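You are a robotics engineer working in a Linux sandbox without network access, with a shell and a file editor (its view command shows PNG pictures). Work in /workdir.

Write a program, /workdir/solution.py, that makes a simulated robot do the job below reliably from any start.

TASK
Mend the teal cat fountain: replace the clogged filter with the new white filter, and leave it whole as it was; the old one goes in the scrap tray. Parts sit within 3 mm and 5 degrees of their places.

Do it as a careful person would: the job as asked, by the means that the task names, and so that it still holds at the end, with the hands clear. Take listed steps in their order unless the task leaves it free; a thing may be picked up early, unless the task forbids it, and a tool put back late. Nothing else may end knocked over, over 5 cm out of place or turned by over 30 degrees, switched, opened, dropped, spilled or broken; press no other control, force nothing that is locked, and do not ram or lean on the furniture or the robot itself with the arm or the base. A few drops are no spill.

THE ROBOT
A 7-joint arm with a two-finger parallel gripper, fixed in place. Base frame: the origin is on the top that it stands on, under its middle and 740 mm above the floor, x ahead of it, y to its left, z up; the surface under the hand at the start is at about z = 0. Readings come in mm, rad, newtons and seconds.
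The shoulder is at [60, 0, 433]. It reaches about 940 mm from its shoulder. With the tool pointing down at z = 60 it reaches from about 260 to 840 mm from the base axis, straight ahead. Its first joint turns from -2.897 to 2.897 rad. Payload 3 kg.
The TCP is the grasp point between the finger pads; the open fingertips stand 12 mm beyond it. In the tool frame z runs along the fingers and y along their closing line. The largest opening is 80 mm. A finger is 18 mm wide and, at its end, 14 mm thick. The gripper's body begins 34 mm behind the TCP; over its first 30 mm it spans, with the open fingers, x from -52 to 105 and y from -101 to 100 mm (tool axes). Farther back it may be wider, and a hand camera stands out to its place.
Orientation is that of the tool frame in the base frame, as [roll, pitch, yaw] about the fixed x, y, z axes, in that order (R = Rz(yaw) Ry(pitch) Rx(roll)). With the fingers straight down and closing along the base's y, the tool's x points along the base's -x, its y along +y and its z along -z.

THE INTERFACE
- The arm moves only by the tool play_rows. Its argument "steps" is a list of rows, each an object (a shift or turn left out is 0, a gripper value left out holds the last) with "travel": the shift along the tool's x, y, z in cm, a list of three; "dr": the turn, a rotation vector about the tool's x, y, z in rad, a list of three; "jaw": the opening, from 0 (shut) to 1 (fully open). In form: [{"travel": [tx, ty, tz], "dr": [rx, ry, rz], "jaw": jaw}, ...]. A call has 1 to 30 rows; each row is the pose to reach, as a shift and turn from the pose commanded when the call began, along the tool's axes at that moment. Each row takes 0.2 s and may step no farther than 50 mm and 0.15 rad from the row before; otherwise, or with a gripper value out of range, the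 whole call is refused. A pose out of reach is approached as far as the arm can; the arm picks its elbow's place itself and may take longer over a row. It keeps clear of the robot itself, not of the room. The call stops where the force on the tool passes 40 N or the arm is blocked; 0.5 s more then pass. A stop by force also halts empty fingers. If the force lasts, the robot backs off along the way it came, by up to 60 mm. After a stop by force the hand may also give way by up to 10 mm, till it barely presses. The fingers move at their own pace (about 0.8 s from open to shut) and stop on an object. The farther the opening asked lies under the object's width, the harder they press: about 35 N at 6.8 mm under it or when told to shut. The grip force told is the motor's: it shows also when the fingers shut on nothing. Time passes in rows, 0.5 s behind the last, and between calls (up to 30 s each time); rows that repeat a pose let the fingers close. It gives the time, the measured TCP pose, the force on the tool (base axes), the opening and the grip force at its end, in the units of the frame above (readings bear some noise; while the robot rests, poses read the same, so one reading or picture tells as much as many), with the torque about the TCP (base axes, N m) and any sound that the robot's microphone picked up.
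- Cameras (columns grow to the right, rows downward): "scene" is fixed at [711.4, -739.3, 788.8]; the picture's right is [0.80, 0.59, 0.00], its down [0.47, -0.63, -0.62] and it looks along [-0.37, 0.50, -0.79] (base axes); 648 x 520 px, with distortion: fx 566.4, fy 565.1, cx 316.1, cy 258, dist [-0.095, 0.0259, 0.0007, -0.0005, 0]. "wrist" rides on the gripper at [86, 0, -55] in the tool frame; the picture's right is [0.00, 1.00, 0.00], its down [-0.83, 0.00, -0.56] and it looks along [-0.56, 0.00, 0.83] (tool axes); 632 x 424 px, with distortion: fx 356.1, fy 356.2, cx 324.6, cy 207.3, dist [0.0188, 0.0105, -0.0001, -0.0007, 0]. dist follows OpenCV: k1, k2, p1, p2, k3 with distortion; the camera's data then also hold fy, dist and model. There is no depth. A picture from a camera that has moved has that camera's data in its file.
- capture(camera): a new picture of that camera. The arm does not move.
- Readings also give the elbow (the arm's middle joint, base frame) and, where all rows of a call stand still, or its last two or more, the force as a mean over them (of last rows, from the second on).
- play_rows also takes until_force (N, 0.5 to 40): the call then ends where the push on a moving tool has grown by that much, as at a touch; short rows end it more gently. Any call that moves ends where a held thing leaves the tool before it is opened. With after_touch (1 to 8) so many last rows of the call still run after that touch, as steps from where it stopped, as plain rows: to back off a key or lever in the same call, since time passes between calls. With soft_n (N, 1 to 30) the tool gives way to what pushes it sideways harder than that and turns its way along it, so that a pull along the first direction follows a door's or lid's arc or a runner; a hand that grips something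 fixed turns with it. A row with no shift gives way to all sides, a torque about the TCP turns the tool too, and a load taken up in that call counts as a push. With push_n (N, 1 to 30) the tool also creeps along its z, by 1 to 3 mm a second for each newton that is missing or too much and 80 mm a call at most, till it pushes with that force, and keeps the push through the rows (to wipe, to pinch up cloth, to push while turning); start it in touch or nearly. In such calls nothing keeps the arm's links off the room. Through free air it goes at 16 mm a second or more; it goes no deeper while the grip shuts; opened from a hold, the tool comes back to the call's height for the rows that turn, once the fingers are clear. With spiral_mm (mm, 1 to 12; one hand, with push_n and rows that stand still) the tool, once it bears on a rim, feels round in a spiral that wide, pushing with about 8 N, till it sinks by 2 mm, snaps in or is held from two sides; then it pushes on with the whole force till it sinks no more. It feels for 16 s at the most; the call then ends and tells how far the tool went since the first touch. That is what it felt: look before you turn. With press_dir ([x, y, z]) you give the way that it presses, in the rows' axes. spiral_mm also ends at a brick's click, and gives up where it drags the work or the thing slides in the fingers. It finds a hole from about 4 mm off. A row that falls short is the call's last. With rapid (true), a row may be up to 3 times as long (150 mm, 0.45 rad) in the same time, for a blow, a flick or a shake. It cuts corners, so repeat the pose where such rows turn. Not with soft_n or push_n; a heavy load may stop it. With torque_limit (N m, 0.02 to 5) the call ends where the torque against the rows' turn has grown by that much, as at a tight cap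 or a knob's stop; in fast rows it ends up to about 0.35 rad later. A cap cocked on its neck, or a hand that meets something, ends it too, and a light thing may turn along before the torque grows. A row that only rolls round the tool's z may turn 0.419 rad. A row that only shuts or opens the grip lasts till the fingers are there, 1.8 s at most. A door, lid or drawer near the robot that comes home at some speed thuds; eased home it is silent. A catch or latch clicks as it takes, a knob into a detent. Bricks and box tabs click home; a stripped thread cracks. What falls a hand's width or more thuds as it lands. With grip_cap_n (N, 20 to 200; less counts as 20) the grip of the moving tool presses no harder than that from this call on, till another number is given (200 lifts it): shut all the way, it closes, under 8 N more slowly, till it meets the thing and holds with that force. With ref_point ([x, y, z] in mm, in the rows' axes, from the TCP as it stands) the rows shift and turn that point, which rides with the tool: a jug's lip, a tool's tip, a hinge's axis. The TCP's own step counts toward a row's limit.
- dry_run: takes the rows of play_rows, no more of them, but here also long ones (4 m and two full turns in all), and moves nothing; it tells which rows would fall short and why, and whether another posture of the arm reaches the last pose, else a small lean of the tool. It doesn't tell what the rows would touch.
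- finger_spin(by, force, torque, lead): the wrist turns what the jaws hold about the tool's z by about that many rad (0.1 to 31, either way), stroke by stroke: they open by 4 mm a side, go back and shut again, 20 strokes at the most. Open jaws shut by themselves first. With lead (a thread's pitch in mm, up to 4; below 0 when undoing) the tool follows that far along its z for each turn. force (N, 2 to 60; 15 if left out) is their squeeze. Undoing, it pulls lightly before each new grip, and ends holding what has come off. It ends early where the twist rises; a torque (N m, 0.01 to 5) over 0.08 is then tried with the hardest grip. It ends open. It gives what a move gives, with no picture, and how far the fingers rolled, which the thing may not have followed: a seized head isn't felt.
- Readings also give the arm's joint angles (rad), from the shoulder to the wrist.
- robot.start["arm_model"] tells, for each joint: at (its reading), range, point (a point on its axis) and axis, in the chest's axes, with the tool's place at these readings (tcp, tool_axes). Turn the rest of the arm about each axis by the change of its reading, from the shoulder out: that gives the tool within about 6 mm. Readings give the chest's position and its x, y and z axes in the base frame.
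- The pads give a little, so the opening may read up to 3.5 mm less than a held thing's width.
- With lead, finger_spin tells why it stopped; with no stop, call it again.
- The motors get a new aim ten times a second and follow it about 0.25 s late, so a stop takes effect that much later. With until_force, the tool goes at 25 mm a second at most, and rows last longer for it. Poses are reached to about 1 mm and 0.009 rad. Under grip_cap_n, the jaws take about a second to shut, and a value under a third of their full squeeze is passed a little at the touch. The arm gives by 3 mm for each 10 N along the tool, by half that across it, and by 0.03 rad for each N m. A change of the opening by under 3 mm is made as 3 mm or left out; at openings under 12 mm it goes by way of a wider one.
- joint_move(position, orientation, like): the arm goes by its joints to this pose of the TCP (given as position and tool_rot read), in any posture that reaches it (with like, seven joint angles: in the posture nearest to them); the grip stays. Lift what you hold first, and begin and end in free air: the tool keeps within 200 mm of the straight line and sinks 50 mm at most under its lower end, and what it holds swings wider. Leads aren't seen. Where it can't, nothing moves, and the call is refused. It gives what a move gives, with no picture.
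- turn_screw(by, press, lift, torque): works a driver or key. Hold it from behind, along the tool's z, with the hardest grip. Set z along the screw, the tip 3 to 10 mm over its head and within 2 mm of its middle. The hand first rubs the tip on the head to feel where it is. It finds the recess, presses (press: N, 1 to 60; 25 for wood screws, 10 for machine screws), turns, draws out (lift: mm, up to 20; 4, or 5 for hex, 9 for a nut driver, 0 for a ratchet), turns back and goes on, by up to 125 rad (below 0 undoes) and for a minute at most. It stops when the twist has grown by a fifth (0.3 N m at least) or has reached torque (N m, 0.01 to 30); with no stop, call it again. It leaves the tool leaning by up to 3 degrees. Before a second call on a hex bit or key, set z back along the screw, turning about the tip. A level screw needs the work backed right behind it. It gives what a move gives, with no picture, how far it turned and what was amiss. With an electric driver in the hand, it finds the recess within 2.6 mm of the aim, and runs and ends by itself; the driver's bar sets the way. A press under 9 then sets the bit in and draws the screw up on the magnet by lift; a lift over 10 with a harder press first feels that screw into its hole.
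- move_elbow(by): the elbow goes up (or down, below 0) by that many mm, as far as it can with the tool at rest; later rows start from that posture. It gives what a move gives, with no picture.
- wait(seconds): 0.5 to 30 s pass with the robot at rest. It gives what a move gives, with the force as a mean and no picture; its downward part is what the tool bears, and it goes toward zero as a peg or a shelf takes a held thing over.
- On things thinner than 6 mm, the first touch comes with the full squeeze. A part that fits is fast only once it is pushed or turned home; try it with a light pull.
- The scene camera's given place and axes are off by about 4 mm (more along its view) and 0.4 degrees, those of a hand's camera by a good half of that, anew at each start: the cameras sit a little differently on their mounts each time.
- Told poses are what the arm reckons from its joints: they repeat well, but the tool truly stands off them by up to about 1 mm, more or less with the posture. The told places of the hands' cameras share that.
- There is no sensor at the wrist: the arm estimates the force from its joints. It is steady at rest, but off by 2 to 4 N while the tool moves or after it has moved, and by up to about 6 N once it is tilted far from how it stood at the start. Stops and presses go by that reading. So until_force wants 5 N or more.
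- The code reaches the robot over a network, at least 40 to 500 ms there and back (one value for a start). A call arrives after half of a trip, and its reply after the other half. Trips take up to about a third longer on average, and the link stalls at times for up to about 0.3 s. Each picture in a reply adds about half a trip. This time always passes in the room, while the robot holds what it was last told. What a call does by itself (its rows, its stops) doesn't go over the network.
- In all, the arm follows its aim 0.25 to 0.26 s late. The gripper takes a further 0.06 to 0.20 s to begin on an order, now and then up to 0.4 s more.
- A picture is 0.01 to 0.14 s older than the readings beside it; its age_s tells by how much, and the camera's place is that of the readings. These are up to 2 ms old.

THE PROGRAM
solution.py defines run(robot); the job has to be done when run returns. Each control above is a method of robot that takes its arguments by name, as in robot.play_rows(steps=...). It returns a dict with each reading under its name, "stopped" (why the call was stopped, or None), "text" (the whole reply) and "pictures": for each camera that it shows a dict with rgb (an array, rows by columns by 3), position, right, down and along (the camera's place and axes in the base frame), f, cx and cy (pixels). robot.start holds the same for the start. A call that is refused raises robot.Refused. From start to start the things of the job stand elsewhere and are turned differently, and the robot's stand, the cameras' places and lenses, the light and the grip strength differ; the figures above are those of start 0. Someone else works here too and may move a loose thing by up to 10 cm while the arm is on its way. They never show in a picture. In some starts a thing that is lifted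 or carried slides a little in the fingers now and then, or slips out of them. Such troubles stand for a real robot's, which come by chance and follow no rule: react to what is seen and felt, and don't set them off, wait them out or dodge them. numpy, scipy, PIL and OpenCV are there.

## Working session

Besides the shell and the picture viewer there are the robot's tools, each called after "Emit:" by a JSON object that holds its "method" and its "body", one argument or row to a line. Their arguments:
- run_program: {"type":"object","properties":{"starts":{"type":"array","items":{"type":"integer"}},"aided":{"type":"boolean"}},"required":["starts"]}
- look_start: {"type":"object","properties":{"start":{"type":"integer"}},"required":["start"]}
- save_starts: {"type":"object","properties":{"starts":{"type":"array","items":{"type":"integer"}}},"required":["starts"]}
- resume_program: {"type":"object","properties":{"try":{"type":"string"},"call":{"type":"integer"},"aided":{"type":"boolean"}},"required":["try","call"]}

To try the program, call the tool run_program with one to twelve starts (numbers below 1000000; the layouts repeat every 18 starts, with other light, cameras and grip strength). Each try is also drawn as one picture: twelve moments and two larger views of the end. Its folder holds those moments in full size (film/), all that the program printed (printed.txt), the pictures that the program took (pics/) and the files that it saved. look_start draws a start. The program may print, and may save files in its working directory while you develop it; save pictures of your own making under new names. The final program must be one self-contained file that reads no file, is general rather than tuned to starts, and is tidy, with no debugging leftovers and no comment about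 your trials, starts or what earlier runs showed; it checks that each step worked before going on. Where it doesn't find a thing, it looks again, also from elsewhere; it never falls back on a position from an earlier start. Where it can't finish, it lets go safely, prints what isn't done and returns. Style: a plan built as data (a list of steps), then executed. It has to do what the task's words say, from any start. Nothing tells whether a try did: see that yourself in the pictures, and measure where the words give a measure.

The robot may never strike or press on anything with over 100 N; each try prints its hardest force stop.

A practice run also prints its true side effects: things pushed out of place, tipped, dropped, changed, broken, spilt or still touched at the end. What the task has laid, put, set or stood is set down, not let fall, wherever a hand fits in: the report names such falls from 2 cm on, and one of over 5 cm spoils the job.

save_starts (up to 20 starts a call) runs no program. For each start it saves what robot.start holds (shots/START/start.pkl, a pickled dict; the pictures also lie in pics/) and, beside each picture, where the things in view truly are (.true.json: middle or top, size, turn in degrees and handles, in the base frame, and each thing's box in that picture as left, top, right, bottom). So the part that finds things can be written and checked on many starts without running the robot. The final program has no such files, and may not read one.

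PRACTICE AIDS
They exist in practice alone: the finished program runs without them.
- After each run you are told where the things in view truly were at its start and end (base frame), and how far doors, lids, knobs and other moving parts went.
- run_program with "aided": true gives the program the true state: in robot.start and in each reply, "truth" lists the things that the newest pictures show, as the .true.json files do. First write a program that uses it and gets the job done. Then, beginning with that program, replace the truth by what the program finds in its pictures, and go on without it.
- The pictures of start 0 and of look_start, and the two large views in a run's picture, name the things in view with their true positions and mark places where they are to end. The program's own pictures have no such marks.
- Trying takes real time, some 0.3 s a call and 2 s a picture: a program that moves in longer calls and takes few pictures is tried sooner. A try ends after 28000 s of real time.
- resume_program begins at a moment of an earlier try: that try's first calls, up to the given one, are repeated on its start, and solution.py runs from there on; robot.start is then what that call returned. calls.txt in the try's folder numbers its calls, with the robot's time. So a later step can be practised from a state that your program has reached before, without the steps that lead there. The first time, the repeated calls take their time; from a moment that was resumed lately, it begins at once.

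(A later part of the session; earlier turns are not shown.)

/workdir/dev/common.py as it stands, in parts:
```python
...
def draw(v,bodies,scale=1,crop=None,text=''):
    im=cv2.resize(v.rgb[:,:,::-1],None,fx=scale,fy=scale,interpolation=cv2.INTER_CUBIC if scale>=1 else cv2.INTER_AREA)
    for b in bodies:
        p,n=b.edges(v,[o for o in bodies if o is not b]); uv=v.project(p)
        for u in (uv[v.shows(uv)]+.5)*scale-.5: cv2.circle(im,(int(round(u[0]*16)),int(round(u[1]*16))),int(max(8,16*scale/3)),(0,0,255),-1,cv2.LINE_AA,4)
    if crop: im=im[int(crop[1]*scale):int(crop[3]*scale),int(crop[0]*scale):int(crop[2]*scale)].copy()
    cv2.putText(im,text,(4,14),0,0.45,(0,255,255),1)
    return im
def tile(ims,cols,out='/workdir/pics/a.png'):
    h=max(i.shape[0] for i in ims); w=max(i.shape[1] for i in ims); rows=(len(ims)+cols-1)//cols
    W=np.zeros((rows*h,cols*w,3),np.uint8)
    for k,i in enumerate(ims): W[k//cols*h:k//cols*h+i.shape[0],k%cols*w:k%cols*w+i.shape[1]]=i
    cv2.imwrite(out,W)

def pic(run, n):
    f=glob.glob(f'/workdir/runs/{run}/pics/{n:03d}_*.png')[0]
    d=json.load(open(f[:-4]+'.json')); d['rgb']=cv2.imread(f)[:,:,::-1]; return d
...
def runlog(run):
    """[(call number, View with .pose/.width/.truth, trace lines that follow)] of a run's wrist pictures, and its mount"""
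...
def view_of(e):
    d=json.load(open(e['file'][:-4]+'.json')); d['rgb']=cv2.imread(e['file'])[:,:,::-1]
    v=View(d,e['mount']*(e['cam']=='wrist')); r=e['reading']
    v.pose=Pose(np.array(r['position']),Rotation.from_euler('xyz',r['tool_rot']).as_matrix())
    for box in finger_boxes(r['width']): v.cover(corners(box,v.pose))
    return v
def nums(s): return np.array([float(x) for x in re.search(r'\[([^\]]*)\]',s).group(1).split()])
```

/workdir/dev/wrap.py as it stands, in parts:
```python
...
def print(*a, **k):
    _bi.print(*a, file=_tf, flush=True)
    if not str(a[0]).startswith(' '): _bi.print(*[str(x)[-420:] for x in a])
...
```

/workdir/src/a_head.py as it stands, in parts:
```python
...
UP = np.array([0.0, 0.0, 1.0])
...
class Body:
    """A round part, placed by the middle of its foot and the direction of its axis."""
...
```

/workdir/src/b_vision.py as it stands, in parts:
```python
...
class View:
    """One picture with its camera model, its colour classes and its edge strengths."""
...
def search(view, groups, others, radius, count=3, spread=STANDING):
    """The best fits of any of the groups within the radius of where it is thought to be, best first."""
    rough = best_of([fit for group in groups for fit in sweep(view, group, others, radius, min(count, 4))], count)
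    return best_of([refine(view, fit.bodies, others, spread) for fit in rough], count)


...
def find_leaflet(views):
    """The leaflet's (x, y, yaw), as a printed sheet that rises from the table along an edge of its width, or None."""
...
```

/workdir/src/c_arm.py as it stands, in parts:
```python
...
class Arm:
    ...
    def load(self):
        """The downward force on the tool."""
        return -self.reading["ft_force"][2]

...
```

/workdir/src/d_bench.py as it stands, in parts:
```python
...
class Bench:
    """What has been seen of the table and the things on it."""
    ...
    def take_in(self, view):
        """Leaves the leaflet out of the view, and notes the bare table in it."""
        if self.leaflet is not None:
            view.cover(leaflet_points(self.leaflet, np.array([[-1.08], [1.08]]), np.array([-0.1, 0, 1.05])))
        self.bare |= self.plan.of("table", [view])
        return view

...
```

```bash
cd /workdir; cp -r src /tmp/src_v7; grep -n -A70 "slipped" runs/070_start129/trace.txt | cut -c1-220 | head -150
```

```text
193:While trying to fit the pump cover: the pump cover slipped out of the fingers.
194-  #112 t296  n11  p [280.1, 664.5, 230.3] rot [-3.14, 0.0, -1.89] q [ 1.6  0.7 -0.4  1.6  0.4  0.9 -0.2] F [ 2.4  0.6 -1.1] w 79.9  
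195-  #113 pic wrist
196-    search n32 r276 pump cover [378.2 649.8  36.6] tilt 178.8 head 18 col 1.00 [0.69, 0.59, 0.41] 5.6s
197-    search n10 r6 pump cover[] 0.0s
198-    plan_grip pump cover [378.2 649.8  36.6] tilt 178.8 head 18 {'height': 9.0, 'back': 0.0, 'slant': 0.7, 'roll': 0.0, 'yaw': -0.41, 'lean': -0.1} 0.1s
199-  #114 t308  n22  p [347.5, 661.4, 230.1] rot [-3.08, 0.56, 2.86] q [ 1.9  1.1 -1.   1.4  0.3  1.   1.4] F [ 2.1 -0.2 -1.2] w 79.9  
200-  #115 t311  n12  p [352.7, 660.1, 68.5] rot [3.14, 0.6, 2.73] q [ 1.8  1.4 -0.9  1.2  0.4  0.9  1.7] F [ 1.7  1.3 -0.5] w 79.9  
201-  #116 pic wrist
202-    search n2 r20 pump cover[] 0.0s
203-    search n32 r130 pump cover[] 0.4s
204-  #117 t317  n18  p [368.2, 628.6, 230.3] rot [-3.14, -0.0, 2.96] q [ 1.7  0.8 -0.7  1.5  0.6  1.   1. ] F [ 0.4  0.5 -1.2] w 79.9  
205-  #118 pic wrist
206-    search n32 r276 pump cover [377.6 649.4  36.7] tilt 178.8 head 35 col 0.51 [0.7, 0.56, 0.41] 2.3s
207-  #119 t324  n16  p [367.8, 628.8, 230.0] rot [3.14, -0.0, -2.03] q [ 1.5  0.8 -0.5  1.6  0.4  0.9 -0.2] F [ 1.4 -0.5 -0.9] w 79.9  
208-  #120 pic wrist
209-    search n32 r276 pump cover [377.8 649.4  37.1] tilt 179.5 head 32 col 0.88 [0.72, 0.61, 0.37] 4.7s
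210-    plan_grip pump cover [377.8 649.4  37.1] tilt 179.5 head 32 {'height': 9.0, 'back': 0.0, 'slant': 0.7, 'roll': 0.0, 'yaw': -0.41, 'lean': -0.1} 0.1s
211-  #121 t334  n22  p [352.0, 659.9, 230.2] rot [-3.12, 0.59, 2.77] q [ 2.   1.2 -1.   1.4  0.4  1.   1.5] F [ 2.4 -0.2 -1.2] w 79.9  
212-  #122 t337  n10  p [352.2, 660.6, 69.3] rot [-3.14, 0.6, 2.74] q [ 1.9  1.4 -0.9  1.2  0.4  0.9  1.6] F [ 2.4 -0.8  0.6] w 79.9  
213-  #123 pic wrist
214-    search n2 r20 pump cover[] 0.0s
215-    search n32 r130 pump cover[] 0.4s
216-  #124 t343  n22  p [357.8, 649.6, 230.2] rot [-2.81, 0.23, -2.58] q [ 1.8  1.  -0.8  1.5  0.3  1.   0.6] F [2.8 0.6 0.3] w 79.9  
217-  #125 t349  n22  p [367.7, 629.0, 229.7] rot [-3.14, -0.0, -0.75] q [ 1.3  0.7 -0.2  1.6  0.2  0.9 -1.4] F [ 1.8  0.1 -1.2] w 79.9  
218-  #126 t350  n3  p [367.8, 629.1, 229.7] rot [-3.14, -0.0, -0.73] q [ 1.3  0.7 -0.2  1.6  0.2  0.9 -1.4] F [ 2.2  0.9 -1.4] w 79.9  
219-  #127 pic wrist
220-    search n32 r276 pump cover [427.  620.7  26.8] tilt 87.8 head 167 col 0.56 [0.49, 0.45, 0.39] 18.0s
221-  #128 t374  n22  p [367.6, 628.7, 229.8] rot [3.14, -0.0, -2.94] q [ 1.6  0.8 -0.6  1.6  0.6  1.   0.6] F [ 1.1  0.2 -1.9] w 79.9  
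222-  #129 t376  n8  p [367.8, 628.9, 230.6] rot [3.14, 0.0, 2.96] q [ 1.6  0.8 -0.7  1.6  0.6  1.   1. ] F [ 1.2 -0.8 -0.7] w 79.9  
223-  #130 pic wrist
224-    search n32 r276 pump cover [377.6 649.6  37.5] tilt 178.8 head 37 col 0.51 [0.69, 0.53, 0.37] 2.1s
225-  #131 t383  n16  p [367.9, 628.2, 229.9] rot [-3.14, -0.0, -2.03] q [ 1.5  0.8 -0.5  1.6  0.4  0.9 -0.2] F [0.7 0.  0.5] w 79.9  
226-  #132 pic wrist
227-    search n32 r276 pump cover [377.6 649.7  37.1] tilt 179.0 head 0 col 0.88 [0.69, 0.47, 0.4] 4.6s
228-    plan_grip pump cover [377.6 649.7  37.1] tilt 179.0 head 0 {'height': 9.0, 'back': 0.0, 'slant': 0.7, 'roll': 0.0, 'yaw': -0.41, 'lean': -0.1} 0.1s
229-  #133 t394  n22  p [352.3, 660.7, 230.6] rot [-3.12, 0.58, 2.77] q [ 1.9  1.1 -1.   1.4  0.3  1.   1.5] F [ 2.6  0.5 -0.2] w 79.9  
230-  #134 t397  n10  p [352.1, 660.3, 69.1] rot [3.14, 0.6, 2.73] q [ 1.8  1.4 -0.9  1.2  0.4  0.9  1.7] F [2.7 0.1 0.4] w 79.9  
231-  #135 pic wrist
232-    search n2 r20 pump cover[] 0.0s
233-    search n32 r130 pump cover[] 0.4s
234-  #136 t403  n22  p [362.2, 639.5, 229.6] rot [-2.98, 0.09, -2.5] q [ 1.7  0.8 -0.6  1.5  0.3  0.9  0.4] F [1.1 0.8 0.7] w 79.9  
235-  #137 t406  n10  p [367.7, 629.2, 230.5] rot [3.14, 0.0, -2.03] q [ 1.5  0.8 -0.5  1.6  0.4  0.9 -0.2] F [-0.9  1.  -1.8] w 79.9  
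236-  #138 pic wrist
237-    search n32 r276 pump cover [377.6 648.9  38.1] tilt 179.4 head 28 col 0.89 [0.71, 0.59, 0.38] 4.4s
238-    plan_grip pump cover [377.6 648.9  38.1] tilt 179.4 head 28 {'height': 9.0, 'back': 0.0, 'slant': 0.7, 'roll': 0.0, 'yaw': -0.41, 'lean': -0.1} 0.1s
239-  #139 t416  n22  p [351.6, 660.1, 229.8] rot [-3.12, 0.59, 2.77] q [ 1.9  1.1 -1.   1.4  0.3  1.   1.5] F [ 1.9 -1.2 -1.5] w 79.9  
240-  #140 t419  n10  p [351.9, 660.2, 70.4] rot [-3.14, 0.6, 2.74] q [ 1.8  1.4 -0.9  1.2  0.4  0.9  1.7] F [1.4 0.9 0.2] w 79.9  
241-  #141 pic wrist
242-    search n2 r20 pump cover[] 0.0s
243-    search n32 r130 pump cover[] 0.4s
244-  #142 t424  n18  p [367.6, 628.5, 230.4] rot [3.14, 0.0, 2.95] q [ 1.7  0.8 -0.7  1.6  0.6  1.   1. ] F [ 1.5  0.4 -0.9] w 79.9  
245-  #143 pic wrist
246-    search n32 r276 pump cover [377.8 649.4  37.2] tilt 178.9 head 27 col 0.49 [0.71, 0.54, 0.39] 2.1s
247-  #144 t431  n16  p [368.1, 628.5, 230.1] rot [-3.14, 0.0, -2.02] q [ 1.5  0.8 -0.5  1.6  0.4  0.9 -0.2] F [ 1.  -0.2 -2.5] w 79.9  
248-  #145 pic wrist
249-    search n32 r276 pump cover [377.9 649.5  36.9] tilt 179.1 head 94 col 0.91 [0.7, 0.61, 0.4] 4.4s
250-    plan_grip pump cover [377.9 649.5  36.9] tilt 179.1 head 94 {'height': 9.0, 'back': 0.0, 'slant': 0.7, 'roll': 0.0, 'yaw': -0.41, 'lean': -0.1} 0.1s
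251-  #146 t442  n22  p [352.1, 659.9, 230.0] rot [-3.12, 0.58, 2.77] q [ 2.   1.2 -1.   1.4  0.4  1.   1.5] F [ 2.8 -1.  -0.6] w 79.9  
252-  #147 t444  n10  p [351.5, 660.3, 68.5] rot [-3.14, 0.6, 2.73] q [ 1.9  1.4 -0.9  1.2  0.4  0.9  1.6] F [1.6 0.3 0.3] w 79.9  
253-  #148 pic wrist
254-    search n2 r20 pump cover[] 0.0s
255-    search n32 r130 pump cover[] 0.4s
256-  #149 t451  n22  p [357.3, 649.8, 230.5] rot [-2.81, 0.23, -2.58] q [ 1.8  1.  -0.8  1.5  0.3  1.   0.6] F [ 1.4 -0.4 -0.2] w 79.9  
257-  #150 t456  n22  p [367.6, 629.1, 229.7] rot [-3.14, -0.0, -0.75] q [ 1.3  0.7 -0.2  1.6  0.2  0.9 -1.4] F [ 1.1  1.1 -1.6] w 79.9  
258-  #151 t458  n3  p [367.4, 629.2, 229.9] rot [-3.14, -0.0, -0.73] q [ 1.3  0.7 -0.2  1.6  0.2  0.9 -1.4] F [ 1.1  1.1 -1.4] w 79.9  
259-  #152 pic wrist
260-    search n32 r276 pump cover [430.6 632.6  28.1] tilt 87.3 head 169 col 0.58 [0.57, 0.48, 0.47] 17.0s
261-    plan_grip pump cover [388.2 619.7  29.1] tilt 91.9 head -11 None 15.7s
262-    plan_nudge None 2.0s
263-While trying to fit the pump cover: the hand cannot get at the pump cover.
```

```bash
cd /workdir; cat dev/common.py; cat dev/sumr.py; ls runs/070_start129 runs/070_start129/pics | head -60
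```

```text
import sys, glob, pickle, json, time, os
src=''.join(open(f).read() for f in sorted(glob.glob('/workdir/src/*.py')))
exec(compile(src,'sol','exec'))
np.set_printoptions(precision=2,suppress=True,linewidth=200)
def things(s):
    o={}
    for k in (s%18,s%18+18):
        for c in ('scene','wrist'):
            for t in json.load(open(f'/workdir/shots/{k}/pics/000_{c}.true.json'))['things']: o[t['name']]=t
    return o
def draw(v,bodies,scale=1,crop=None,text=''):
    im=cv2.resize(v.rgb[:,:,::-1],None,fx=scale,fy=scale,interpolation=cv2.INTER_CUBIC if scale>=1 else cv2.INTER_AREA)
    for b in bodies:
        p,n=b.edges(v,[o for o in bodies if o is not b]); uv=v.project(p)
        for u in (uv[v.shows(uv)]+.5)*scale-.5: cv2.circle(im,(int(round(u[0]*16)),int(round(u[1]*16))),int(max(8,16*scale/3)),(0,0,255),-1,cv2.LINE_AA,4)
    if crop: im=im[int(crop[1]*scale):int(crop[3]*scale),int(crop[0]*scale):int(crop[2]*scale)].copy()
    cv2.putText(im,text,(4,14),0,0.45,(0,255,255),1)
    return im
def tile(ims,cols,out='/workdir/pics/a.png'):
    h=max(i.shape[0] for i in ims); w=max(i.shape[1] for i in ims); rows=(len(ims)+cols-1)//cols
    W=np.zeros((rows*h,cols*w,3),np.uint8)
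    for k,i in enumerate(ims): W[k//cols*h:k//cols*h+i.shape[0],k%cols*w:k%cols*w+i.shape[1]]=i
    cv2.imwrite(out,W)

def pic(run, n):
    f=glob.glob(f'/workdir/runs/{run}/pics/{n:03d}_*.png')[0]
    d=json.load(open(f[:-4]+'.json')); d['rgb']=cv2.imread(f)[:,:,::-1]; return d
def tool_pose(d):
    cam=np.array([d['right'],d['down'],d['along']]).T
    C=np.array([[0,1,0],[-0.8270,0,-0.5622],[-0.5622,0,0.8270]]).T
    R=Rotation.from_matrix(cam@C.T).as_matrix()
    return Pose(np.array(d['position'])-R@[86,0,-55],R)
def wview(run,n,width=80,mount=np.zeros(6)):
    d=pic(run,n); v=View(d,mount); v.pose=tool_pose(d)
    for box in finger_boxes(width): v.cover(corners(box,v.pose))
    return v

import re
def runlog(run):
    """[(call number, View with .pose/.width/.truth, trace lines that follow)] of a run's wrist pictures, and its mount"""
    log=pickle.load(open(f'/workdir/runs/{run}/log.pkl','rb'))
    T=open(f'/workdir/runs/{run}/trace.txt').read().split('\n')
    cal=[re.match(r'\s+calibrate (\S+) \[([^\]]*)\] \[([^\]]*)\]',l) for l in T]; cal=max((c for c in cal if c),key=lambda c:float(c.group(1)))
    mount=np.r_[[float(x) for x in cal.group(2).split()],np.radians([float(x)/10 for x in cal.group(3).split()])]
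    files=sorted(f for f in glob.glob(f'/workdir/runs/{run}/pics/*.png'))[2:]
    caps=[i for i,c in enumerate(log) if c[0]=='capture']
    out=[]
    for i,f in zip(caps,files):
        k=next(n for n,l in enumerate(T) if l.startswith('  #%d pic'%i)); lines=[]
        for l in T[k+1:]:
            if l.startswith('  #'): break
            lines.append(l)
        r=next(c[2] for c in log[i::-1] if 'position' in c[2])
        out.append(dict(n=i,file=f,lines=lines,reading=r,truth=log[i][2].get('truth'),cam=log[i][1]['camera'],mount=mount))
    return out
def view_of(e):
    d=json.load(open(e['file'][:-4]+'.json')); d['rgb']=cv2.imread(e['file'])[:,:,::-1]
    v=View(d,e['mount']*(e['cam']=='wrist')); r=e['reading']
    v.pose=Pose(np.array(r['position']),Rotation.from_euler('xyz',r['tool_rot']).as_matrix())
    for box in finger_boxes(r['width']): v.cover(corners(box,v.pose))
    return v
def nums(s): return np.array([float(x) for x in re.search(r'\[([^\]]*)\]',s).group(1).split()])
import sys,glob,re,pickle,numpy as np
for r in sorted(glob.glob(f'/workdir/runs/{sys.argv[1]}_*'),key=lambda r:int(r.split('start')[1])):
    L=open(r+'/trace.txt').read().split('\n'); out=[]; mq=0
    for l in L:
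        if l.startswith(' STEP'): out.append('|'+l.split()[-1][:2] if 'put the' not in l else '|scr')
        elif l.startswith('  #') and ' pic ' not in l:
            h=re.search(r"'heard': '([^']*)'",l); n=re.search(r' n(\d+) ',l).group(1)
            q=[float(x) for x in re.search(r' q \[([^\]]*)\]',l).group(1).split()]; mq=max(mq,abs(q[2]),abs(q[4]))
            if 'push_n' in l:
                w=re.search(r"first touch': \[([^\]]*)\]",l); out.append('SP%s(%s)'%(re.search(r"push_n': (\d+)",l).group(1),w.group(1).replace(' ','') if w else ''))
            if h and not(h.group(1)=='pop' and n=='12'): out.append(h.group(1)+('@n'+n if 'pop' in h.group(1) else ''))
            if 'leant' in l: out.append('LEANT')
            if 'out of reach' in l: out.append('OOR')
        elif 'lower short' in l:
            v=float(l.split()[2])
            if v>1.9: out.append('s%.0f'%v)
        elif 'HELD' in l:
            m=re.search(r'\[([^\]]*)\] lean (\S+) agree (\S+)',l); f=[float(x) for x in m.group(1).split()]
            if abs(float(m.group(2)))>2 or float(m.group(3))<0.42 or abs(f[0])>2.5 or min(abs(f[2]-g) for g in (14,16,28,29,30,42))>2.5: out.append('H%s/%s/%s'%(f,m.group(2),m.group(3)))
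        elif l and not l.startswith(' ') and not l.startswith('The fountain is'): out.append('!!'+l.split(':')[-1][-40:])
    print(r.split('_')[-1],'q%.1f'%mq,' '.join(out[2:]))
runs/070_start129:
calls.txt
film
film.png
log.pkl
pics
printed.txt
solution.py
trace.txt

runs/070_start129/pics:
000_scene.json
000_scene.png
000_wrist.json
000_wrist.png
018_wrist.json
018_wrist.png
020_wrist.json
020_wrist.png
023_wrist.json
023_wrist.png
024_scene.json
024_scene.png
030_wrist.json
030_wrist.png
040_wrist.json
040_wrist.png
045_wrist.json
045_wrist.png
048_wrist.json
048_wrist.png
057_wrist.json
057_wrist.png
062_wrist.json
062_wrist.png
065_wrist.json
065_wrist.png
074_wrist.json
074_wrist.png
078_wrist.json
078_wrist.png
081_wrist.json
081_wrist.png
089_wrist.json
089_wrist.png
094_wrist.json
094_wrist.png
096_wrist.json
096_wrist.png
106_wrist.json
106_wrist.png
112_wrist.json
112_wrist.png
117_wrist.json
117_wrist.png
125_wrist.json
125_wrist.png
131_wrist.json
131_wrist.png
135_wrist.json
```

```bash
cd /workdir; export PYTHONPATH=$PYTHONPATH:dev OMP_NUM_THREADS=1; grep find_leaflet runs/070_start129/trace.txt; cat > /tmp/a.py <<'E'
from common import *
L=runlog('070_start129')
T=open('/workdir/runs/070_start129/trace.txt').read()
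leaf=nums(re.search(r'find_leaflet.*',T).group(0)); print(leaf)
v0=[View(pic('070_start129',0)) ]
import json
def pv(f):
    d=json.load(open(f[:-4]+'.json')); d['rgb']=cv2.imread(f)[:,:,::-1]; return View(d)
leaf=find_leaflet([pv('/workdir/runs/070_start129/pics/000_scene.png'),pv('/workdir/runs/070_start129/pics/000_wrist.png')]); print(leaf)
ims=[]
for e in L:
    if e['n'] in (113,116,118,127):
        v=view_of(e); b=Bench(np.array([60,0,433.])); b.leaflet=leaf; b.take_in(v)
        im=draw(v,[Body('pump cover',[378,650,38.9],-UP)])
        im[v.covered>0]=(im[v.covered>0]*0.6+[0,60,0]).astype(np.uint8)
        ims.append(im)
tile(ims,2)
E
python /tmp/a.py
```

```text
    find_leaflet [384.  593.    4.5] 1.5s
[384.  593.    4.5]
[384.   593.     4.52]
```

View /workdir/pics/a.png

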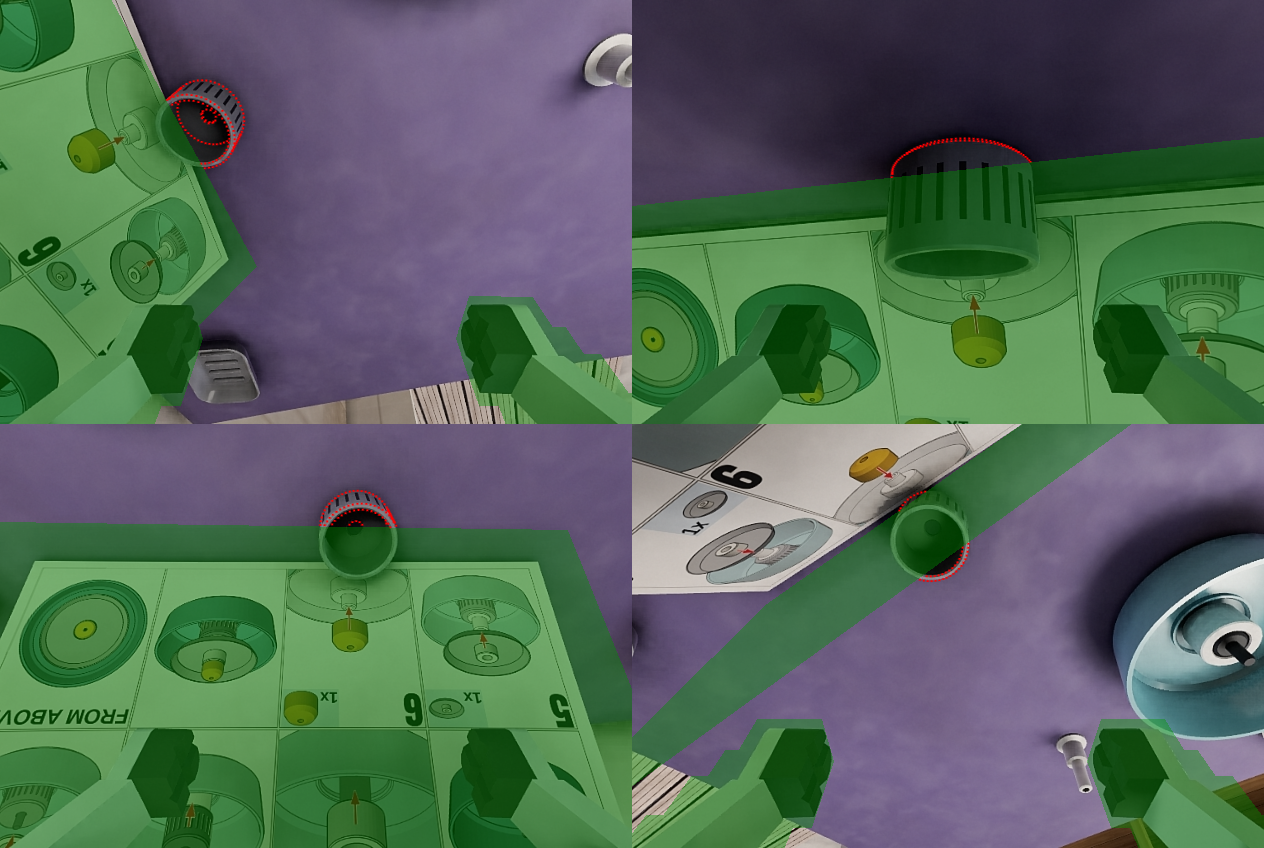

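```bash
cd /workdir; grep -n -B14 -A26 -m1 "slipped" runs/070_start258/trace.txt | cut -c1-230; grep -n "free_spot\|find_leaflet" runs/070_start258/trace.txt
```

```text
101-    search n2 r20 riser pipe [528.  252.3   0.1] tilt 0.0 head 118 col 1.00 [0.72, 0.72, 0.72] 0.3s
102- STEP take off the pump cover
103-    plan_grip pump cover [285.  325.7   7. ] tilt 0.0 head 0 {'height': 29.0, 'back': 0.0, 'slant': 0.0, 'roll': 0.0, 'yaw': 0.95, 'lean': 0.0} 0.1s
104-  #48 t122  n14  p [285.1, 325.2, 86.6] rot [3.14, 0.0, -2.19] q [ 0.9  0.5  0.   2.6 -0.3  0.   0.3] F [-1.5 -0.4  1.1] w 79.8  
105-  #49 pic wrist
106-    search n1 r20 basin [285.4 325.9   0.3] tilt 0.0 head 84 col 0.74 [0.63, 0.63, 0.55] 0.4s
107-    search n1 r6 pump cover [285.5 326.    7.2] tilt 0.1 head -137 col 0.49 [0.72, 0.71, 0.71] 0.1s
108-  #50 t126  n11 {'until_force': 6} p [285.0, 325.9, 36.2] rot [3.14, 0.0, -2.19] q [ 0.9  0.7 -0.   2.6 -0.3 -0.1  0.3] F [-1.1  0.5  1.7] w 79.8  
109-  #51 t127  n2  p [285.0, 325.9, 36.3] rot [3.14, 0.0, -2.19] q [ 0.9  0.7 -0.   2.6 -0.3 -0.1  0.3] F [-1.1  0.5  1.6] w 58.8  
110-  #52 t128  n2  p [285.4, 325.7, 36.3] rot [3.14, 0.0, -2.19] q [ 0.9  0.7 -0.   2.6 -0.3 -0.1  0.3] F [-0.9 -0.2  1.8] w 56.8  
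111-  #53 t132  n12  p [285.4, 325.8, 39.3] rot [3.14, 0.0, -2.19] q [ 0.9  0.6 -0.   2.6 -0.3 -0.1  0.3] F [-0.4  0.3 -1.3] w 56.8  {'heard': 'pop'}
112-  #54 t134  n5  p [285.2, 325.8, 44.5] rot [3.14, 0.0, -2.19] q [ 0.9  0.6 -0.   2.6 -0.3 -0.1  0.3] F [-0.7  0.1 -1.9] w 56.6  
113-    free_spot (array([647.9, 371.9,   0. ]), np.float64(0.0)) 0.1s
114-  #55 t138  n22  p [648.4, 372.7, 123.6] rot [3.14, -0.0, -2.19] q [ 0.4  0.9  0.2  1.5 -0.2  0.7 -0.3] F [-0.6  1.1  0.1] w 27.2 stopped in row 20: the held thing left the tool; the commanded pose is now the measured one 
115:While trying to take off the pump cover: the pump cover slipped out of the fingers.
116-  #56 t142  n11  p [648.2, 372.9, 230.1] rot [-3.14, 0.0, -2.57] q [ 0.4  0.7  0.1  1.6 -0.1  0.9  0.1] F [-0.2  0.3  0.3] w 80.1  {'heard': 'thud, thud'}
117-  #57 pic wrist
118-    search n32 r276 pump cover [520.1 419.9  29.6] tilt 96.5 head 52 col 0.70 [0.51, 0.5, 0.47] 24.0s
119-    plan_grip pump cover [520.1 419.9  29.6] tilt 96.5 head 52 {'height': 20.0, 'back': 0.0, 'slant': 0.58, 'roll': -0.1, 'yaw': -2.24, 'lean': 0.0} 0.0s
120-  #58 t171  n22  p [602.1, 417.0, 229.8] rot [2.88, -0.1, -0.95] q [ 0.4  0.9  0.4  1.3 -0.4  1.3 -1.3] F [ 0.7 -1.1  0.9] w 80.1  
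121-  #59 t177  n22  p [546.4, 459.4, 230.3] rot [3.01, 0.57, 0.82] q [ 0.5  1.2  0.6  0.8 -0.6  1.9 -3. ] F [ 0.9 -0.8  1.5] w 80.1  
122-  #60 t180  n10  p [544.4, 458.5, 69.2] rot [3.02, 0.58, 0.85] q [ 0.7  1.5  0.5  0.5 -0.6  1.8 -3.1] F [ 0.6 -0.7  0.3] w 80.1  
123-  #61 pic wrist
124-    search n2 r20 pump cover [527.7 417.4  30. ] tilt 96.7 head 54 col 1.00 [0.17, 0.16, 0.16] 0.3s
125-    search n32 r130 pump cover [553.7 347.5  28.9] tilt 91.0 head 153 col 0.93 [0.26, 0.26, 0.22] 75.6s
126-  #62 t215  n22  p [543.7, 455.7, 229.9] rot [2.73, 0.29, 0.07] q [ 0.6  1.   0.3  1.1 -0.4  1.6 -2.3] F [0.5 0.  1.4] w 80.1  
127-  #63 t221  n22  p [536.3, 442.6, 229.8] rot [-3.1, -0.17, -2.33] q [ 0.8  0.6 -0.   1.7 -0.1  1.  -0. ] F [ 0.  -0.4 -0.1] w 80.1  
128-  #64 t226  n22  p [532.6, 435.1, 230.1] rot [-3.14, 0.0, 2.59] q [ 1.   0.6 -0.2  1.9  0.2  0.8  1.2] F [-0.8  0.3  0.1] w 80.1  
129-  #65 pic wrist
130-    search n32 r276 pump cover [513.5 522.7  28.4] tilt 91.0 head -105 col 0.81 [0.42, 0.37, 0.36] 23.3s
131-  #66 t254  n16  p [532.2, 435.4, 229.9] rot [-3.14, 0.0, -2.4] q [ 0.7  0.5  0.   1.9 -0.   0.7  0. ] F [-0.2 -0.7 -0.8] w 80.1  
132-  #67 pic wrist
133-    search n32 r276 pump cover [524.9 367.8  28.1] tilt 90.4 head -59 col 0.79 [0.33, 0.29, 0.29] 24.9s
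134-  #68 t283  n16  p [532.0, 434.9, 229.8] rot [3.14, 0.0, -1.1] q [ 0.5  0.6  0.2  1.9 -0.2  0.8 -1.2] F [0.2 0.5 0.1] w 80.1  
135-  #69 pic wrist
136-    search n32 r276 pump cover [501.8 323.4  27.8] tilt 88.0 head 95 col 0.61 [0.37, 0.3, 0.28] 23.7s
137-  #70 pic scene
138-    search n32 r600 pump cover [356.3 609.9  28.4] tilt 89.4 head -115 col 0.58 [0.63, 0.59, 0.51] 26.3s
139-    plan_grip pump cover [324.7 582.   28.4] tilt 89.4 head 68 {'height': 19.45, 'back': 0.0, 'slant': 0.0, 'roll': 0.0, 'yaw': -3.53, 'lean': 0.2} 10.5s
140-  #71 t342  n19  p [341.1, 595.6, 77.8] rot [-3.14, 0.2, -0.4] q [ 0.7  1.   0.4  1.7 -0.2  0.6 -1.6] F [ 0.4 -0.6  1.3] w 61.9  
141-  #72 pic wrist
2:    find_leaflet [151.5 457.    0.6] 1.5s
50:    free_spot (array([455.9, 179.9,   0. ]), np.float64(0.0)) 1.5s
71:    free_spot (array([503.9, 419.9,   0. ]), np.float64(0.0)) 0.0s
92:    free_spot (array([527.9, 251.9,   0. ]), np.float64(0.0)) 0.0s
113:    free_spot (array([647.9, 371.9,   0. ]), np.float64(0.0)) 0.1s
```

```bash
cd /workdir; grep -n -A110 -m1 "^DROP" runs/070_start130/trace.txt | cut -c1-230
```

```text
95:DROP ['take off the riser pipe', 112] [346.8 369.   95.3] fountain [236.1 351.6   0. ]
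96-  #43 t102  n2  p [346.7, 369.0, 137.5] rot [3.14, -0.0, -2.04] q [ 0.8  0.4  0.1  2.5 -0.2  0.3 -0.1] F [-1.1 -0.7  0.7] w 25.2  
97-  #44 t103  n3  p [346.7, 369.0, 137.5] rot [3.14, -0.0, -2.04] q [ 0.8  0.4  0.1  2.5 -0.2  0.3 -0.1] F [-1.1 -0.7  0.7] w 25.2  
98-  #45 t104  n2  p [346.7, 369.0, 137.4] rot [3.14, -0.0, -2.04] q [ 0.8  0.4  0.1  2.5 -0.2  0.3 -0.1] F [-1.1 -0.7  0.7] w 0.0  
99-While trying to take off the riser pipe: the riser pipe slipped out of the fingers.
100-  #46 t106  n9  p [346.2, 369.3, 230.1] rot [3.14, 0.0, -2.23] q [ 0.7  0.1  0.2  2.5 -0.   0.5  0. ] F [ 1.2 -2.1  0.1] w 79.5  
101-  #47 pic wrist
102-    search n30 r276 riser pipe [377.2 465.3  14.8] tilt 96.8 head 162 col 0.35 [0.33, 0.28, 0.27] 21.7s
103-    search n10 r6 riser pipe [243.5 355.1  55.3] tilt 3.0 head -150 col 0.18 [0.16, 0.14, 0.13] 0.2s
104-    search n30 r90 riser pipe [331.1 381.9  21.9] tilt 98.1 head -162 col 0.10 [0.22, 0.22, 0.22] 2.1s
105-    search n30 r90 riser pipe [323.3 392.1  39.6] tilt 97.9 head -151 col 0.10 [0.26, 0.22, 0.22] 2.5s
106-    search n30 r90 riser pipe [321.7 318.5  65. ] tilt 97.1 head 159 col 0.18 [0.3, 0.28, 0.28] 3.4s
107-    search n30 r90 riser pipe [319.3 312.9  75.6] tilt 98.5 head 160 col 0.07 [0.41, 0.32, 0.29] 4.1s
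108-    search n258 r90 riser pipe [245.5 353.8  65.3] tilt 155.1 head 119 col 0.18 [0.41, 0.37, 0.28] 20.0s
109-    search n258 r90 riser pipe [249.6 347.2  84.8] tilt 156.2 head 94 col 0.41 [0.43, 0.4, 0.3] 27.1s
110-    search n258 r90 riser pipe [253.3 340.4 105.7] tilt 155.7 head 93 col 0.58 [0.45, 0.43, 0.41] 34.3s
111-    search n258 r90 riser pipe [255.1 336.5 117.6] tilt 154.4 head 94 col 0.56 [0.48, 0.42, 0.42] 34.8s
112-    plan_grip riser pipe [255.1 336.5 117.6] tilt 154.4 head 94 {'height': 19.0, 'back': 0.0, 'slant': -1.0, 'roll': 0.0, 'yaw': 1.64, 'lean': 0.0} 0.0s
113-  #48 t142  n22  p [251.6, 386.4, 214.2] rot [-3.14, -1.0, -1.5] q [ 1.   0.6  0.2  1.9 -0.4  1.6 -0.1] F [ 1.5 -0.6  0.9] w 46.6  
114-  #49 t143  n4  p [251.4, 386.8, 127.3] rot [-3.14, -1.0, -1.5] q [ 1.1  0.8  0.2  1.9 -0.4  1.5 -0.1] F [-0.1 -0.9  1.6] w 46.6  
115-  #50 pic wrist
116-    search n2 r20 riser pipe [241.4 367.   63. ] tilt 24.1 head -86 col 1.00 [0.15, 0.12, 0.11] 0.3s
117-    search n30 r130 riser pipe [201.4 344.7  21.7] tilt 101.2 head 26 col 0.00 [0.42, 0.39, 0.28] 8.6s
118-    search n10 r6 riser pipe [230.6 353.   46. ] tilt 2.4 head 69 col 1.00 [0.13, 0.08, 0.08] 0.2s
119-    search n30 r90 riser pipe [206.  353.2  25.8] tilt 103.2 head -0 col 0.00 [0.53, 0.52, 0.49] 6.1s
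120-    search n30 r90 riser pipe [211.6 373.9  47.3] tilt 103.9 head -59 col 0.18 [0.35, 0.35, 0.34] 7.5s
121-    search n30 r90 riser pipe [322.8 362.1  71.5] tilt 107.0 head -175 col 0.49 [0.3, 0.29, 0.26] 9.5s
122-    search n30 r90 riser pipe [320.8 360.2  76.1] tilt 107.0 head -177 col 0.50 [0.26, 0.23, 0.21] 10.9s
123-    search n258 r90 riser pipe [221.3 324.3  19.2] tilt 91.1 head 60 col 0.00 [0.64, 0.54, 0.52] 55.5s
124-    search n258 r90 riser pipe [221.3 380.3  46.3] tilt 100.9 head -74 col 0.24 [0.36, 0.33, 0.32] 70.3s
125-    search n258 r90 riser pipe [242.1 364.1 109.2] tilt 152.3 head -123 col 1.00 [0.51, 0.5, 0.48] 85.9s
126-    search n258 r90 riser pipe [241.5 367.3 118.3] tilt 156.3 head -57 col 1.00 [0.5, 0.48, 0.46] 95.5s
127-    plan_grip riser pipe [242.1 364.1 109.2] tilt 152.3 head -123 {'height': 19.0, 'back': 0.0, 'slant': 0.7, 'roll': 0.0, 'yaw': 1.0, 'lean': -0.5} 0.0s
128-  #51 t178  n22  p [231.8, 348.2, 151.5] rot [-3.14, 0.19, -2.13] q [ 1.2  0.3 -0.3  2.7 -0.9 -0.1  0.9] F [ 1.4 -0.7 -1.4] w 46.6  
129-  #52 t180  n4  p [231.6, 348.5, 141.2] rot [3.14, 0.2, -2.14] q [ 1.4  0.3 -0.4  2.7 -0.9 -0.2  0.9] F [ 1.3 -0.4  1.1] w 46.6  
130-  #53 pic wrist
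131-    search n2 r20 riser pipe [247.4 373.1 104.5] tilt 148.7 head -123 col 0.25 [0.3, 0.28, 0.27] 0.2s
132-    search n30 r130 riser pipe [263.6 336.8  14.9] tilt 95.7 head 137 col 0.00 [0.53, 0.47, 0.45] 6.5s
133-    search n10 r6 riser pipe [238.2 353.   58.6] tilt 1.2 head -53 col 0.29 [0.07, 0.07, 0.06] 0.2s
134-    search n30 r90 riser pipe [234.2 380.5  27.2] tilt 105.1 head -87 col 0.00 [0.48, 0.46, 0.4] 5.0s
135-    search n30 r90 riser pipe [246.  367.1  44. ] tilt 110.1 head -123 col 0.09 [0.36, 0.28, 0.24] 6.8s
136-    search n30 r90 riser pipe [258.  294.2  65.2] tilt 104.0 head 134 col 0.76 [0.22, 0.21, 0.21] 9.9s
137-    search n30 r90 riser pipe [323.1 388.   80.2] tilt 106.3 head -81 col 0.93 [0.19, 0.19, 0.19] 13.1s
138-    search n258 r90 riser pipe [263.7 360.   27.1] tilt 104.3 head -163 col 0.00 [0.48, 0.47, 0.44] 53.0s
139-    search n258 r90 riser pipe [212.9 316.5  84.5] tilt 165.4 head 57 col 0.56 [0.32, 0.31, 0.29] 77.7s
140-    search n258 r90 riser pipe [209.9 310.6  99.2] tilt 141.2 head 85 col 0.95 [0.34, 0.33, 0.32] 113.3s
141-    search n258 r90 riser pipe [320.3 407.3  71.6] tilt 63.7 head -153 col 0.98 [0.31, 0.29, 0.29] 139.3s
142-  #54 t215  n22  p [234.3, 351.1, 230.0] rot [3.14, 0.0, 2.96] q [ 0.7 -0.   0.4  2.8  0.   0.4  1.3] F [-0.9 -0.7 -0.4] w 79.5  
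143-  #55 pic wrist
144-    search n30 r276 riser pipe [231.4 322.2  17.8] tilt 102.8 head 76 col 0.01 [0.43, 0.34, 0.27] 20.9s
145-    search n10 r6 riser pipe [233.  359.2  54.7] tilt 3.3 head -48 col 1.00 [0.15, 0.15, 0.14] 0.2s
146-    search n30 r90 riser pipe [264.4 358.9  25.1] tilt 101.6 head -163 col 0.00 [0.55, 0.53, 0.52] 4.7s
147-    search n30 r90 riser pipe [227.  380.6  40.8] tilt 94.3 head -95 col 0.29 [0.37, 0.25, 0.21] 5.5s
148-    search n30 r90 riser pipe [207.  268.5  72.3] tilt 104.8 head 75 col 0.43 [0.31, 0.28, 0.28] 6.9s
149-    search n30 r90 riser pipe [155.2 307.6  77.6] tilt 100.6 head 36 col 0.63 [0.26, 0.26, 0.26] 8.0s
150-    search n258 r90 riser pipe [251.1 344.1  11.9] tilt 22.3 head 156 col 0.24 [0.48, 0.42, 0.42] 42.3s
151-    search n258 r90 riser pipe [265.5 330.3  60.9] tilt 118.6 head 161 col 0.75 [0.33, 0.3, 0.25] 52.5s
152-    search n258 r90 riser pipe [208.7 356.3 119.6] tilt 167.5 head -12 col 1.00 [0.52, 0.52, 0.43] 66.0s
153-    search n258 r90 riser pipe [208.1 356.4 121.8] tilt 170.0 head -41 col 1.00 [0.59, 0.58, 0.55] 83.2s
154-    plan_grip riser pipe [208.1 356.4 121.8] tilt 170.0 head -41 {'height': 19.0, 'back': 0.0, 'slant': 0.7, 'roll': 0.0, 'yaw': 2.42, 'lean': -0.6} 0.0s
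155-  #56 t250  n22  p [218.2, 351.0, 229.4] rot [3.1, 0.07, -1.25] q [ 0.8 -0.1  0.3  2.8  0.3  0.4 -1. ] F [ 2.1 -0.9 -0.7] w 46.6  
156-  #57 t253  n14  p [214.5, 350.7, 153.2] rot [-3.14, 0.1, -0.72] q [ 0.9  0.2  0.2  2.8  0.3  0.1 -1.6] F [ 0.5 -0.1 -0.1] w 46.6  
157-  #58 pic wrist
158-    search n2 r20 riser pipe [229.5 338.1  60.8] tilt 13.2 head 146 col 0.49 [0.11, 0.1, 0.08] 0.2s
159-    search n30 r130 riser pipe [210.5 369.1  18.1] tilt 100.1 head -36 col 0.00 [0.54, 0.34, 0.28] 8.0s
160-    search n10 r6 riser pipe [242.7 352.1  54.8] tilt 1.3 head -118 col 0.67 [0.07, 0.06, 0.05] 0.2s
161-    search n30 r90 riser pipe [208.7 364.   24.2] tilt 100.9 head -25 col 0.00 [0.62, 0.61, 0.59] 5.9s
162-    search n30 r90 riser pipe [210.4 356.9  45.4] tilt 101.3 head -23 col 0.37 [0.3, 0.29, 0.27] 7.0s
163-    search n30 r90 riser pipe [266.8 325.6  63.9] tilt 101.4 head 1 col 0.22 [0.18, 0.17, 0.17] 10.4s
164-    search n30 r90 riser pipe [232.6 367.8  79. ] tilt 103.0 head -64 col 0.72 [0.19, 0.19, 0.19] 11.7s
165-    search n258 r90 riser pipe [217.7 373.9  28. ] tilt 104.6 head -53 col 0.00 [0.57, 0.55, 0.55] 52.1s
166-    search n258 r90 riser pipe [254.4 326.1  87.4] tilt 168.3 head 160 col 0.97 [0.37, 0.33, 0.28] 68.4s
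167-    search n258 r90 riser pipe [254.2 327.   98. ] tilt 139.3 head 123 col 1.00 [0.41, 0.4, 0.38] 98.5s
168-    search n258 r90 riser pipe [259.7 322.6 109.1] tilt 142.8 head 179 col 0.86 [0.34, 0.34, 0.31] 106.3s
169-  #59 t286  n7  p [211.8, 352.6, 229.9] rot [-3.14, 0.0, -0.68] q [ 0.9 -0.1  0.3  2.8  0.   0.4 -1.3] F [ 1.4 -1.  -0.1] w 79.5  
170-  #60 pic wrist
171-    search n30 r276 riser pipe [358.  478.7  18.1] tilt 100.9 head 48 col 0.23 [0.37, 0.35, 0.35] 15.2s
172-    search n10 r6 riser pipe [241.5 353.5  60.4] tilt 4.8 head -164 col 0.90 [0.1, 0.1, 0.09] 0.2s
173-    search n30 r90 riser pipe [221.6 377.6  24.3] tilt 99.9 head -62 col 0.00 [0.54, 0.48, 0.46] 3.7s
174-    search n30 r90 riser pipe [214.9 370.1  38.7] tilt 98.9 head -53 col 0.17 [0.38, 0.33, 0.32] 5.1s
175-    search n30 r90 riser pipe [245.6 321.5  61.8] tilt 100.0 head -74 col 0.36 [0.22, 0.21, 0.21] 6.4s
176-    search n30 r90 riser pipe [320.  376.4  79.7] tilt 105.5 head -152 col 0.26 [0.24, 0.23, 0.22] 7.6s
177-    search n258 r90 riser pipe [229.2 358.    9.9] tilt 13.0 head -52 col 0.24 [0.38, 0.35, 0.35] 38.2s
178-    search n258 r90 riser pipe [209.  359.7  41.4] tilt 93.3 head -22 col 0.26 [0.41, 0.4, 0.32] 48.7s
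179-    search n258 r90 riser pipe [246.2 336.  109.4] tilt 156.6 head 150 col 1.00 [0.34, 0.34, 0.33] 56.5s
180-    search n258 r90 riser pipe [251.5 331.4 127. ] tilt 155.0 head 119 col 1.00 [0.47, 0.45, 0.42] 62.1s
181-    plan_grip riser pipe [251.5 331.4 127. ] tilt 155.0 head 119 {'height': 19.0, 'back': 0.0, 'slant': -1.0, 'roll': 0.0, 'yaw': 2.08, 'lean': 0.2} 0.0s
182-  #61 t320  n20  p [230.5, 370.5, 144.3] rot [-3.14, -0.8, -1.07] q [ 1.1  0.5  0.3  2.2 -0.7  1.2 -0.2] F [ 0.9 -1.6  1.9] w 46.6  
183-  #62 pic wrist
184-    search n2 r20 riser pipe [224.  359.   71.9] tilt 22.6 head -60 col 0.96 [0.19, 0.18, 0.17] 0.2s
185-    search n30 r130 riser pipe [203.8 343.8  17.1] tilt 98.8 head 29 col 0.00 [0.37, 0.32, 0.31] 9.0s
186-    search n10 r6 riser pipe [236.4 351.6  48.9] tilt 0.6 head 116 col 1.00 [0.13, 0.13, 0.13] 0.2s
187-    search n30 r90 riser pipe [222.4 374.1  21.9] tilt 106.6 head -59 col 0.00 [0.44, 0.37, 0.33] 6.0s
188-    search n30 r90 riser pipe [293.4 351.8  51.5] tilt 105.7 head -174 col 0.81 [0.29, 0.29, 0.26] 7.3s
189-    search n30 r90 riser pipe [268.1 271.5  61.8] tilt 106.1 head 111 col 0.47 [0.3, 0.24, 0.24] 9.4s
190-    search n30 r90 riser pipe [293.2 294.4  81. ] tilt 105.4 head 134 col 0.48 [0.25, 0.25, 0.24] 10.4s
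191-    search n258 r90 riser pipe [225.4 348.4   9.6] tilt 11.3 head 26 col 0.28 [0.36, 0.36, 0.35] 53.5s
192-    search n258 r90 riser pipe [257.9 293.8  49. ] tilt 107.5 head 110 col 0.84 [0.34, 0.29, 0.27] 69.7s
193-    search n258 r90 riser pipe [237.2 351.8 111.4] tilt 171.5 head 110 col 1.00 [0.56, 0.54, 0.54] 79.7s
194-    plan_grip riser pipe [237.2 351.8 111.4] tilt 171.5 head 110 {'height': 19.0, 'back': 0.0, 'slant': -1.0, 'roll': 0.0, 'yaw': 1.91, 'lean': 0.0} 0.0s
195-  #63 t354  n13  p [222.2, 393.8, 119.6] rot [3.14, -1.0, -1.22] q [ 1.1  0.8  0.2  1.9 -0.6  1.5 -0.1] F [ 0.4 -0.7  0.7] w 46.6  
196-  #64 pic wrist
197-    search n2 r20 riser pipe [231.2 365.8 109.2] tilt 172.5 head 116 col 1.00 [0.49, 0.46, 0.45] 0.2s
198-    plan_grip riser pipe [231.2 365.8 109.2] tilt 172.5 head 116 {'height': 19.0, 'back': 0.0, 'slant': -1.0, 'roll': 0.0, 'yaw': 2.02, 'lean': 0.2} 0.0s
199-  #65 t357  n13  p [214.8, 400.2, 125.3] rot [-3.14, -0.8, -1.12] q [ 1.1  0.6  0.3  2.1 -0.7  1.2 -0.2] F [-0.4 -0.6  1.6] w 46.6  
200-  #66 pic wrist
201-    search n2 r20 riser pipe [231.8 361.4 108.7] tilt 176.9 head 116 col 1.00 [0.54, 0.52, 0.49] 0.2s
202-    search n30 r130 riser pipe [261.5 330.3  16. ] tilt 98.9 head 148 col 0.00 [0.49, 0.44, 0.38] 9.7s
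203-    search n10 r6 riser pipe [228.3 351.7  64.1] tilt 1.5 head 32 col 1.00 [0.13, 0.12, 0.09] 0.2s
204-    search n30 r90 riser pipe [230.8 321.7  20.8] tilt 101.8 head 75 col 0.00 [0.52, 0.49, 0.46] 6.7s
205-    search n30 r90 riser pipe [215.6 376.3  43.6] tilt 100.6 head -41 col 0.19 [0.26, 0.26, 0.26] 9.0s
```

View /workdir/runs/070_start258/pics/000_scene.png

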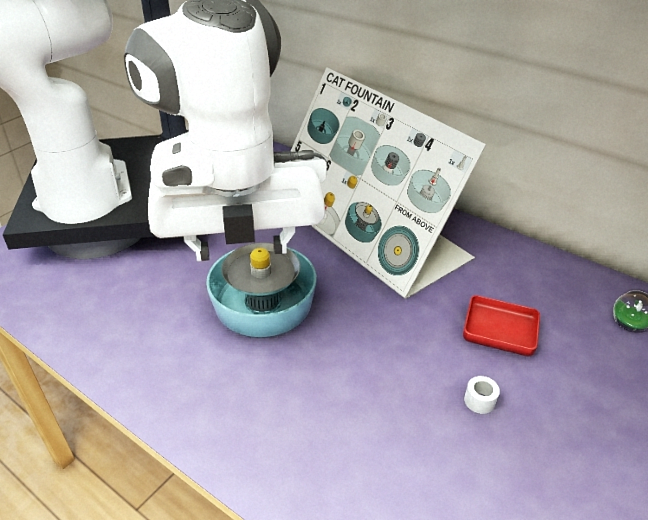

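```bash
cd /workdir; cat > /tmp/s.py <<'E'
import glob,re
tot=0;hit=0
for r in sorted(glob.glob('/workdir/runs/0[3-7]*')):
    try: L=open(r+'/trace.txt').read().split('\n')
    except: continue
    tot+=1; step=''; n=0
    ok=any(l.startswith('The fountain is whole') for l in L)
    for i,l in enumerate(L):
        if l.startswith(' STEP'): step=l[6:]
        if 'slipped out' in l and not any(x.startswith('DROP') for x in L[max(0,i-6):i]):
            c=[x for x in L[max(0,i-4):i] if x.startswith('  #') and ' pic ' not in x]
            m=re.search(r'n(\d+).* p \[([^\]]*)\].* w (\S+) (stopped in row \d+)?',c[-1]) if c else None
            nx=next((x for x in L[i:] if 'plan_grip' in x),'')
            print(r.split('/')[-1],'OK ' if ok else 'BAD',step[:26].ljust(26),m.groups() if m else '', '->',re.sub(r'\{.*','',nx)[14:75]); n+=1
    hit+=n>0
print(tot,hit)
E
python /tmp/s.py
```

```text
031_start24 OK  take off the pump cover    ('22', '400.2, 285.0, 122.7', '15.1', 'stopped in row 4') -> pump cover [398.9 280.3   0. ] tilt 0.0 head 0 
054_start99 OK  take off the dish          ('22', '354.0, -2.3, 149.0', '0.0', 'stopped in row 4') -> dish [352.3  -2.1  74.9] tilt 0.1 head 79 
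054_start99 OK  take off the dish          ('22', '366.8, -4.9, 149.0', '0.0', 'stopped in row 5') -> dish [352.3  -1.1  75.1] tilt 0.1 head -153 
056_start101 OK  take off the dish          ('5', '284.4, 447.6, 148.9', '0.0', 'stopped in row 5') -> dish [295.7 449.7  74.9] tilt 0.3 head 60 
056_start101 OK  fit the dish               ('3', '96.1, 372.4, 106.0', '0.0', 'stopped in row 3') -> dish [ 91.  375.6   0. ] tilt 0.0 head 0 
056_start103 BAD take off the riser pipe    ('15', '471.2, 405.8, 137.3', '0.0', 'stopped in row 11') -> 
056_start107 BAD take off the riser pipe    ('21', '404.5, 262.5, 137.7', '0.0', 'stopped in row 11') -> riser pipe [439.3 300.1  17.7] tilt 99.6 head -58 
056_start113 BAD take off the riser pipe    ('20', '442.6, -71.1, 136.8', '0.0', 'stopped in row 11') -> riser pipe [470.9 -66.4  21.2] tilt 100.1 head -95 
056_start117 OK  fit the white filter       ('22', '401.5, 22.7, 129.9', '4.0', 'stopped in row 7') -> white filter [398.2  33.5   6.3] tilt 1.9 head -18 
057_start113 OK  take off the riser pipe    ('20', '407.3, -180.0, 105.3', '0.0', 'stopped in row 18') -> riser pipe [ 409.6 -189.5    0. ] tilt 0.0 head 0 
057_start121 BAD put the clogged filter in  ('22', '389.7, 657.0, 230.3', '34.2', 'stopped in row 8') -> clogged filter [388.5 657.6   3.1] tilt 0.8 head -44 
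057_start128 OK  put the clogged filter in  ('19', '274.9, 327.2, 121.1', '23.7', 'stopped in row 5') -> clogged filter [273.6 327.1   9.6] tilt 0.8 head -75 
057_start128 OK  fit the pump cover         ('22', '-144.3, 370.0, 158.9', '18.3', 'stopped in row 4') -> pump cover [-133.5  356.2    0. ] tilt 0.0 head 0 
057_start128 OK  fit the riser pipe         ('16', '239.3, 344.8, 128.7', '0.0', 'stopped in row 13') -> riser pipe [ 88.2 428.7  20. ] tilt 100.7 head 138 
070_start121 OK  take off the pump cover    ('22', '291.8, 363.0, 123.3', '46.7', 'stopped in row 4') -> pump cover [293.  362.8   7.4] tilt 0.3 head 143 
070_start121 OK  fit the dish               ('18', '542.6, 327.6, 149.0', '0.0', 'stopped in row 8') -> dish [557.  321.3   0. ] tilt 0.0 head 0 
070_start129 BAD fit the pump cover         ('14', '286.4, 684.0, 116.1', '0.0', 'stopped in row 5') -> pump cover [378.2 649.8  36.6] tilt 178.8 head 18 
070_start131 OK  take off the pump cover    ('22', '428.5, 128.0, 124.1', '4.7', 'stopped in row 6') -> pump cover [419.7 133.6  28.7] tilt 3.3 head 116 
070_start132 OK  fit the dish               ('16', '505.0, 396.6, 145.1', '0.0', 'stopped in row 5') -> dish [507.8 392.5   0. ] tilt 0.0 head 0 
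070_start258 BAD take off the pump cover    ('22', '648.4, 372.7, 123.6', '27.2', 'stopped in row 20') -> pump cover [520.1 419.9  29.6] tilt 96.5 head 52 
105 15
```

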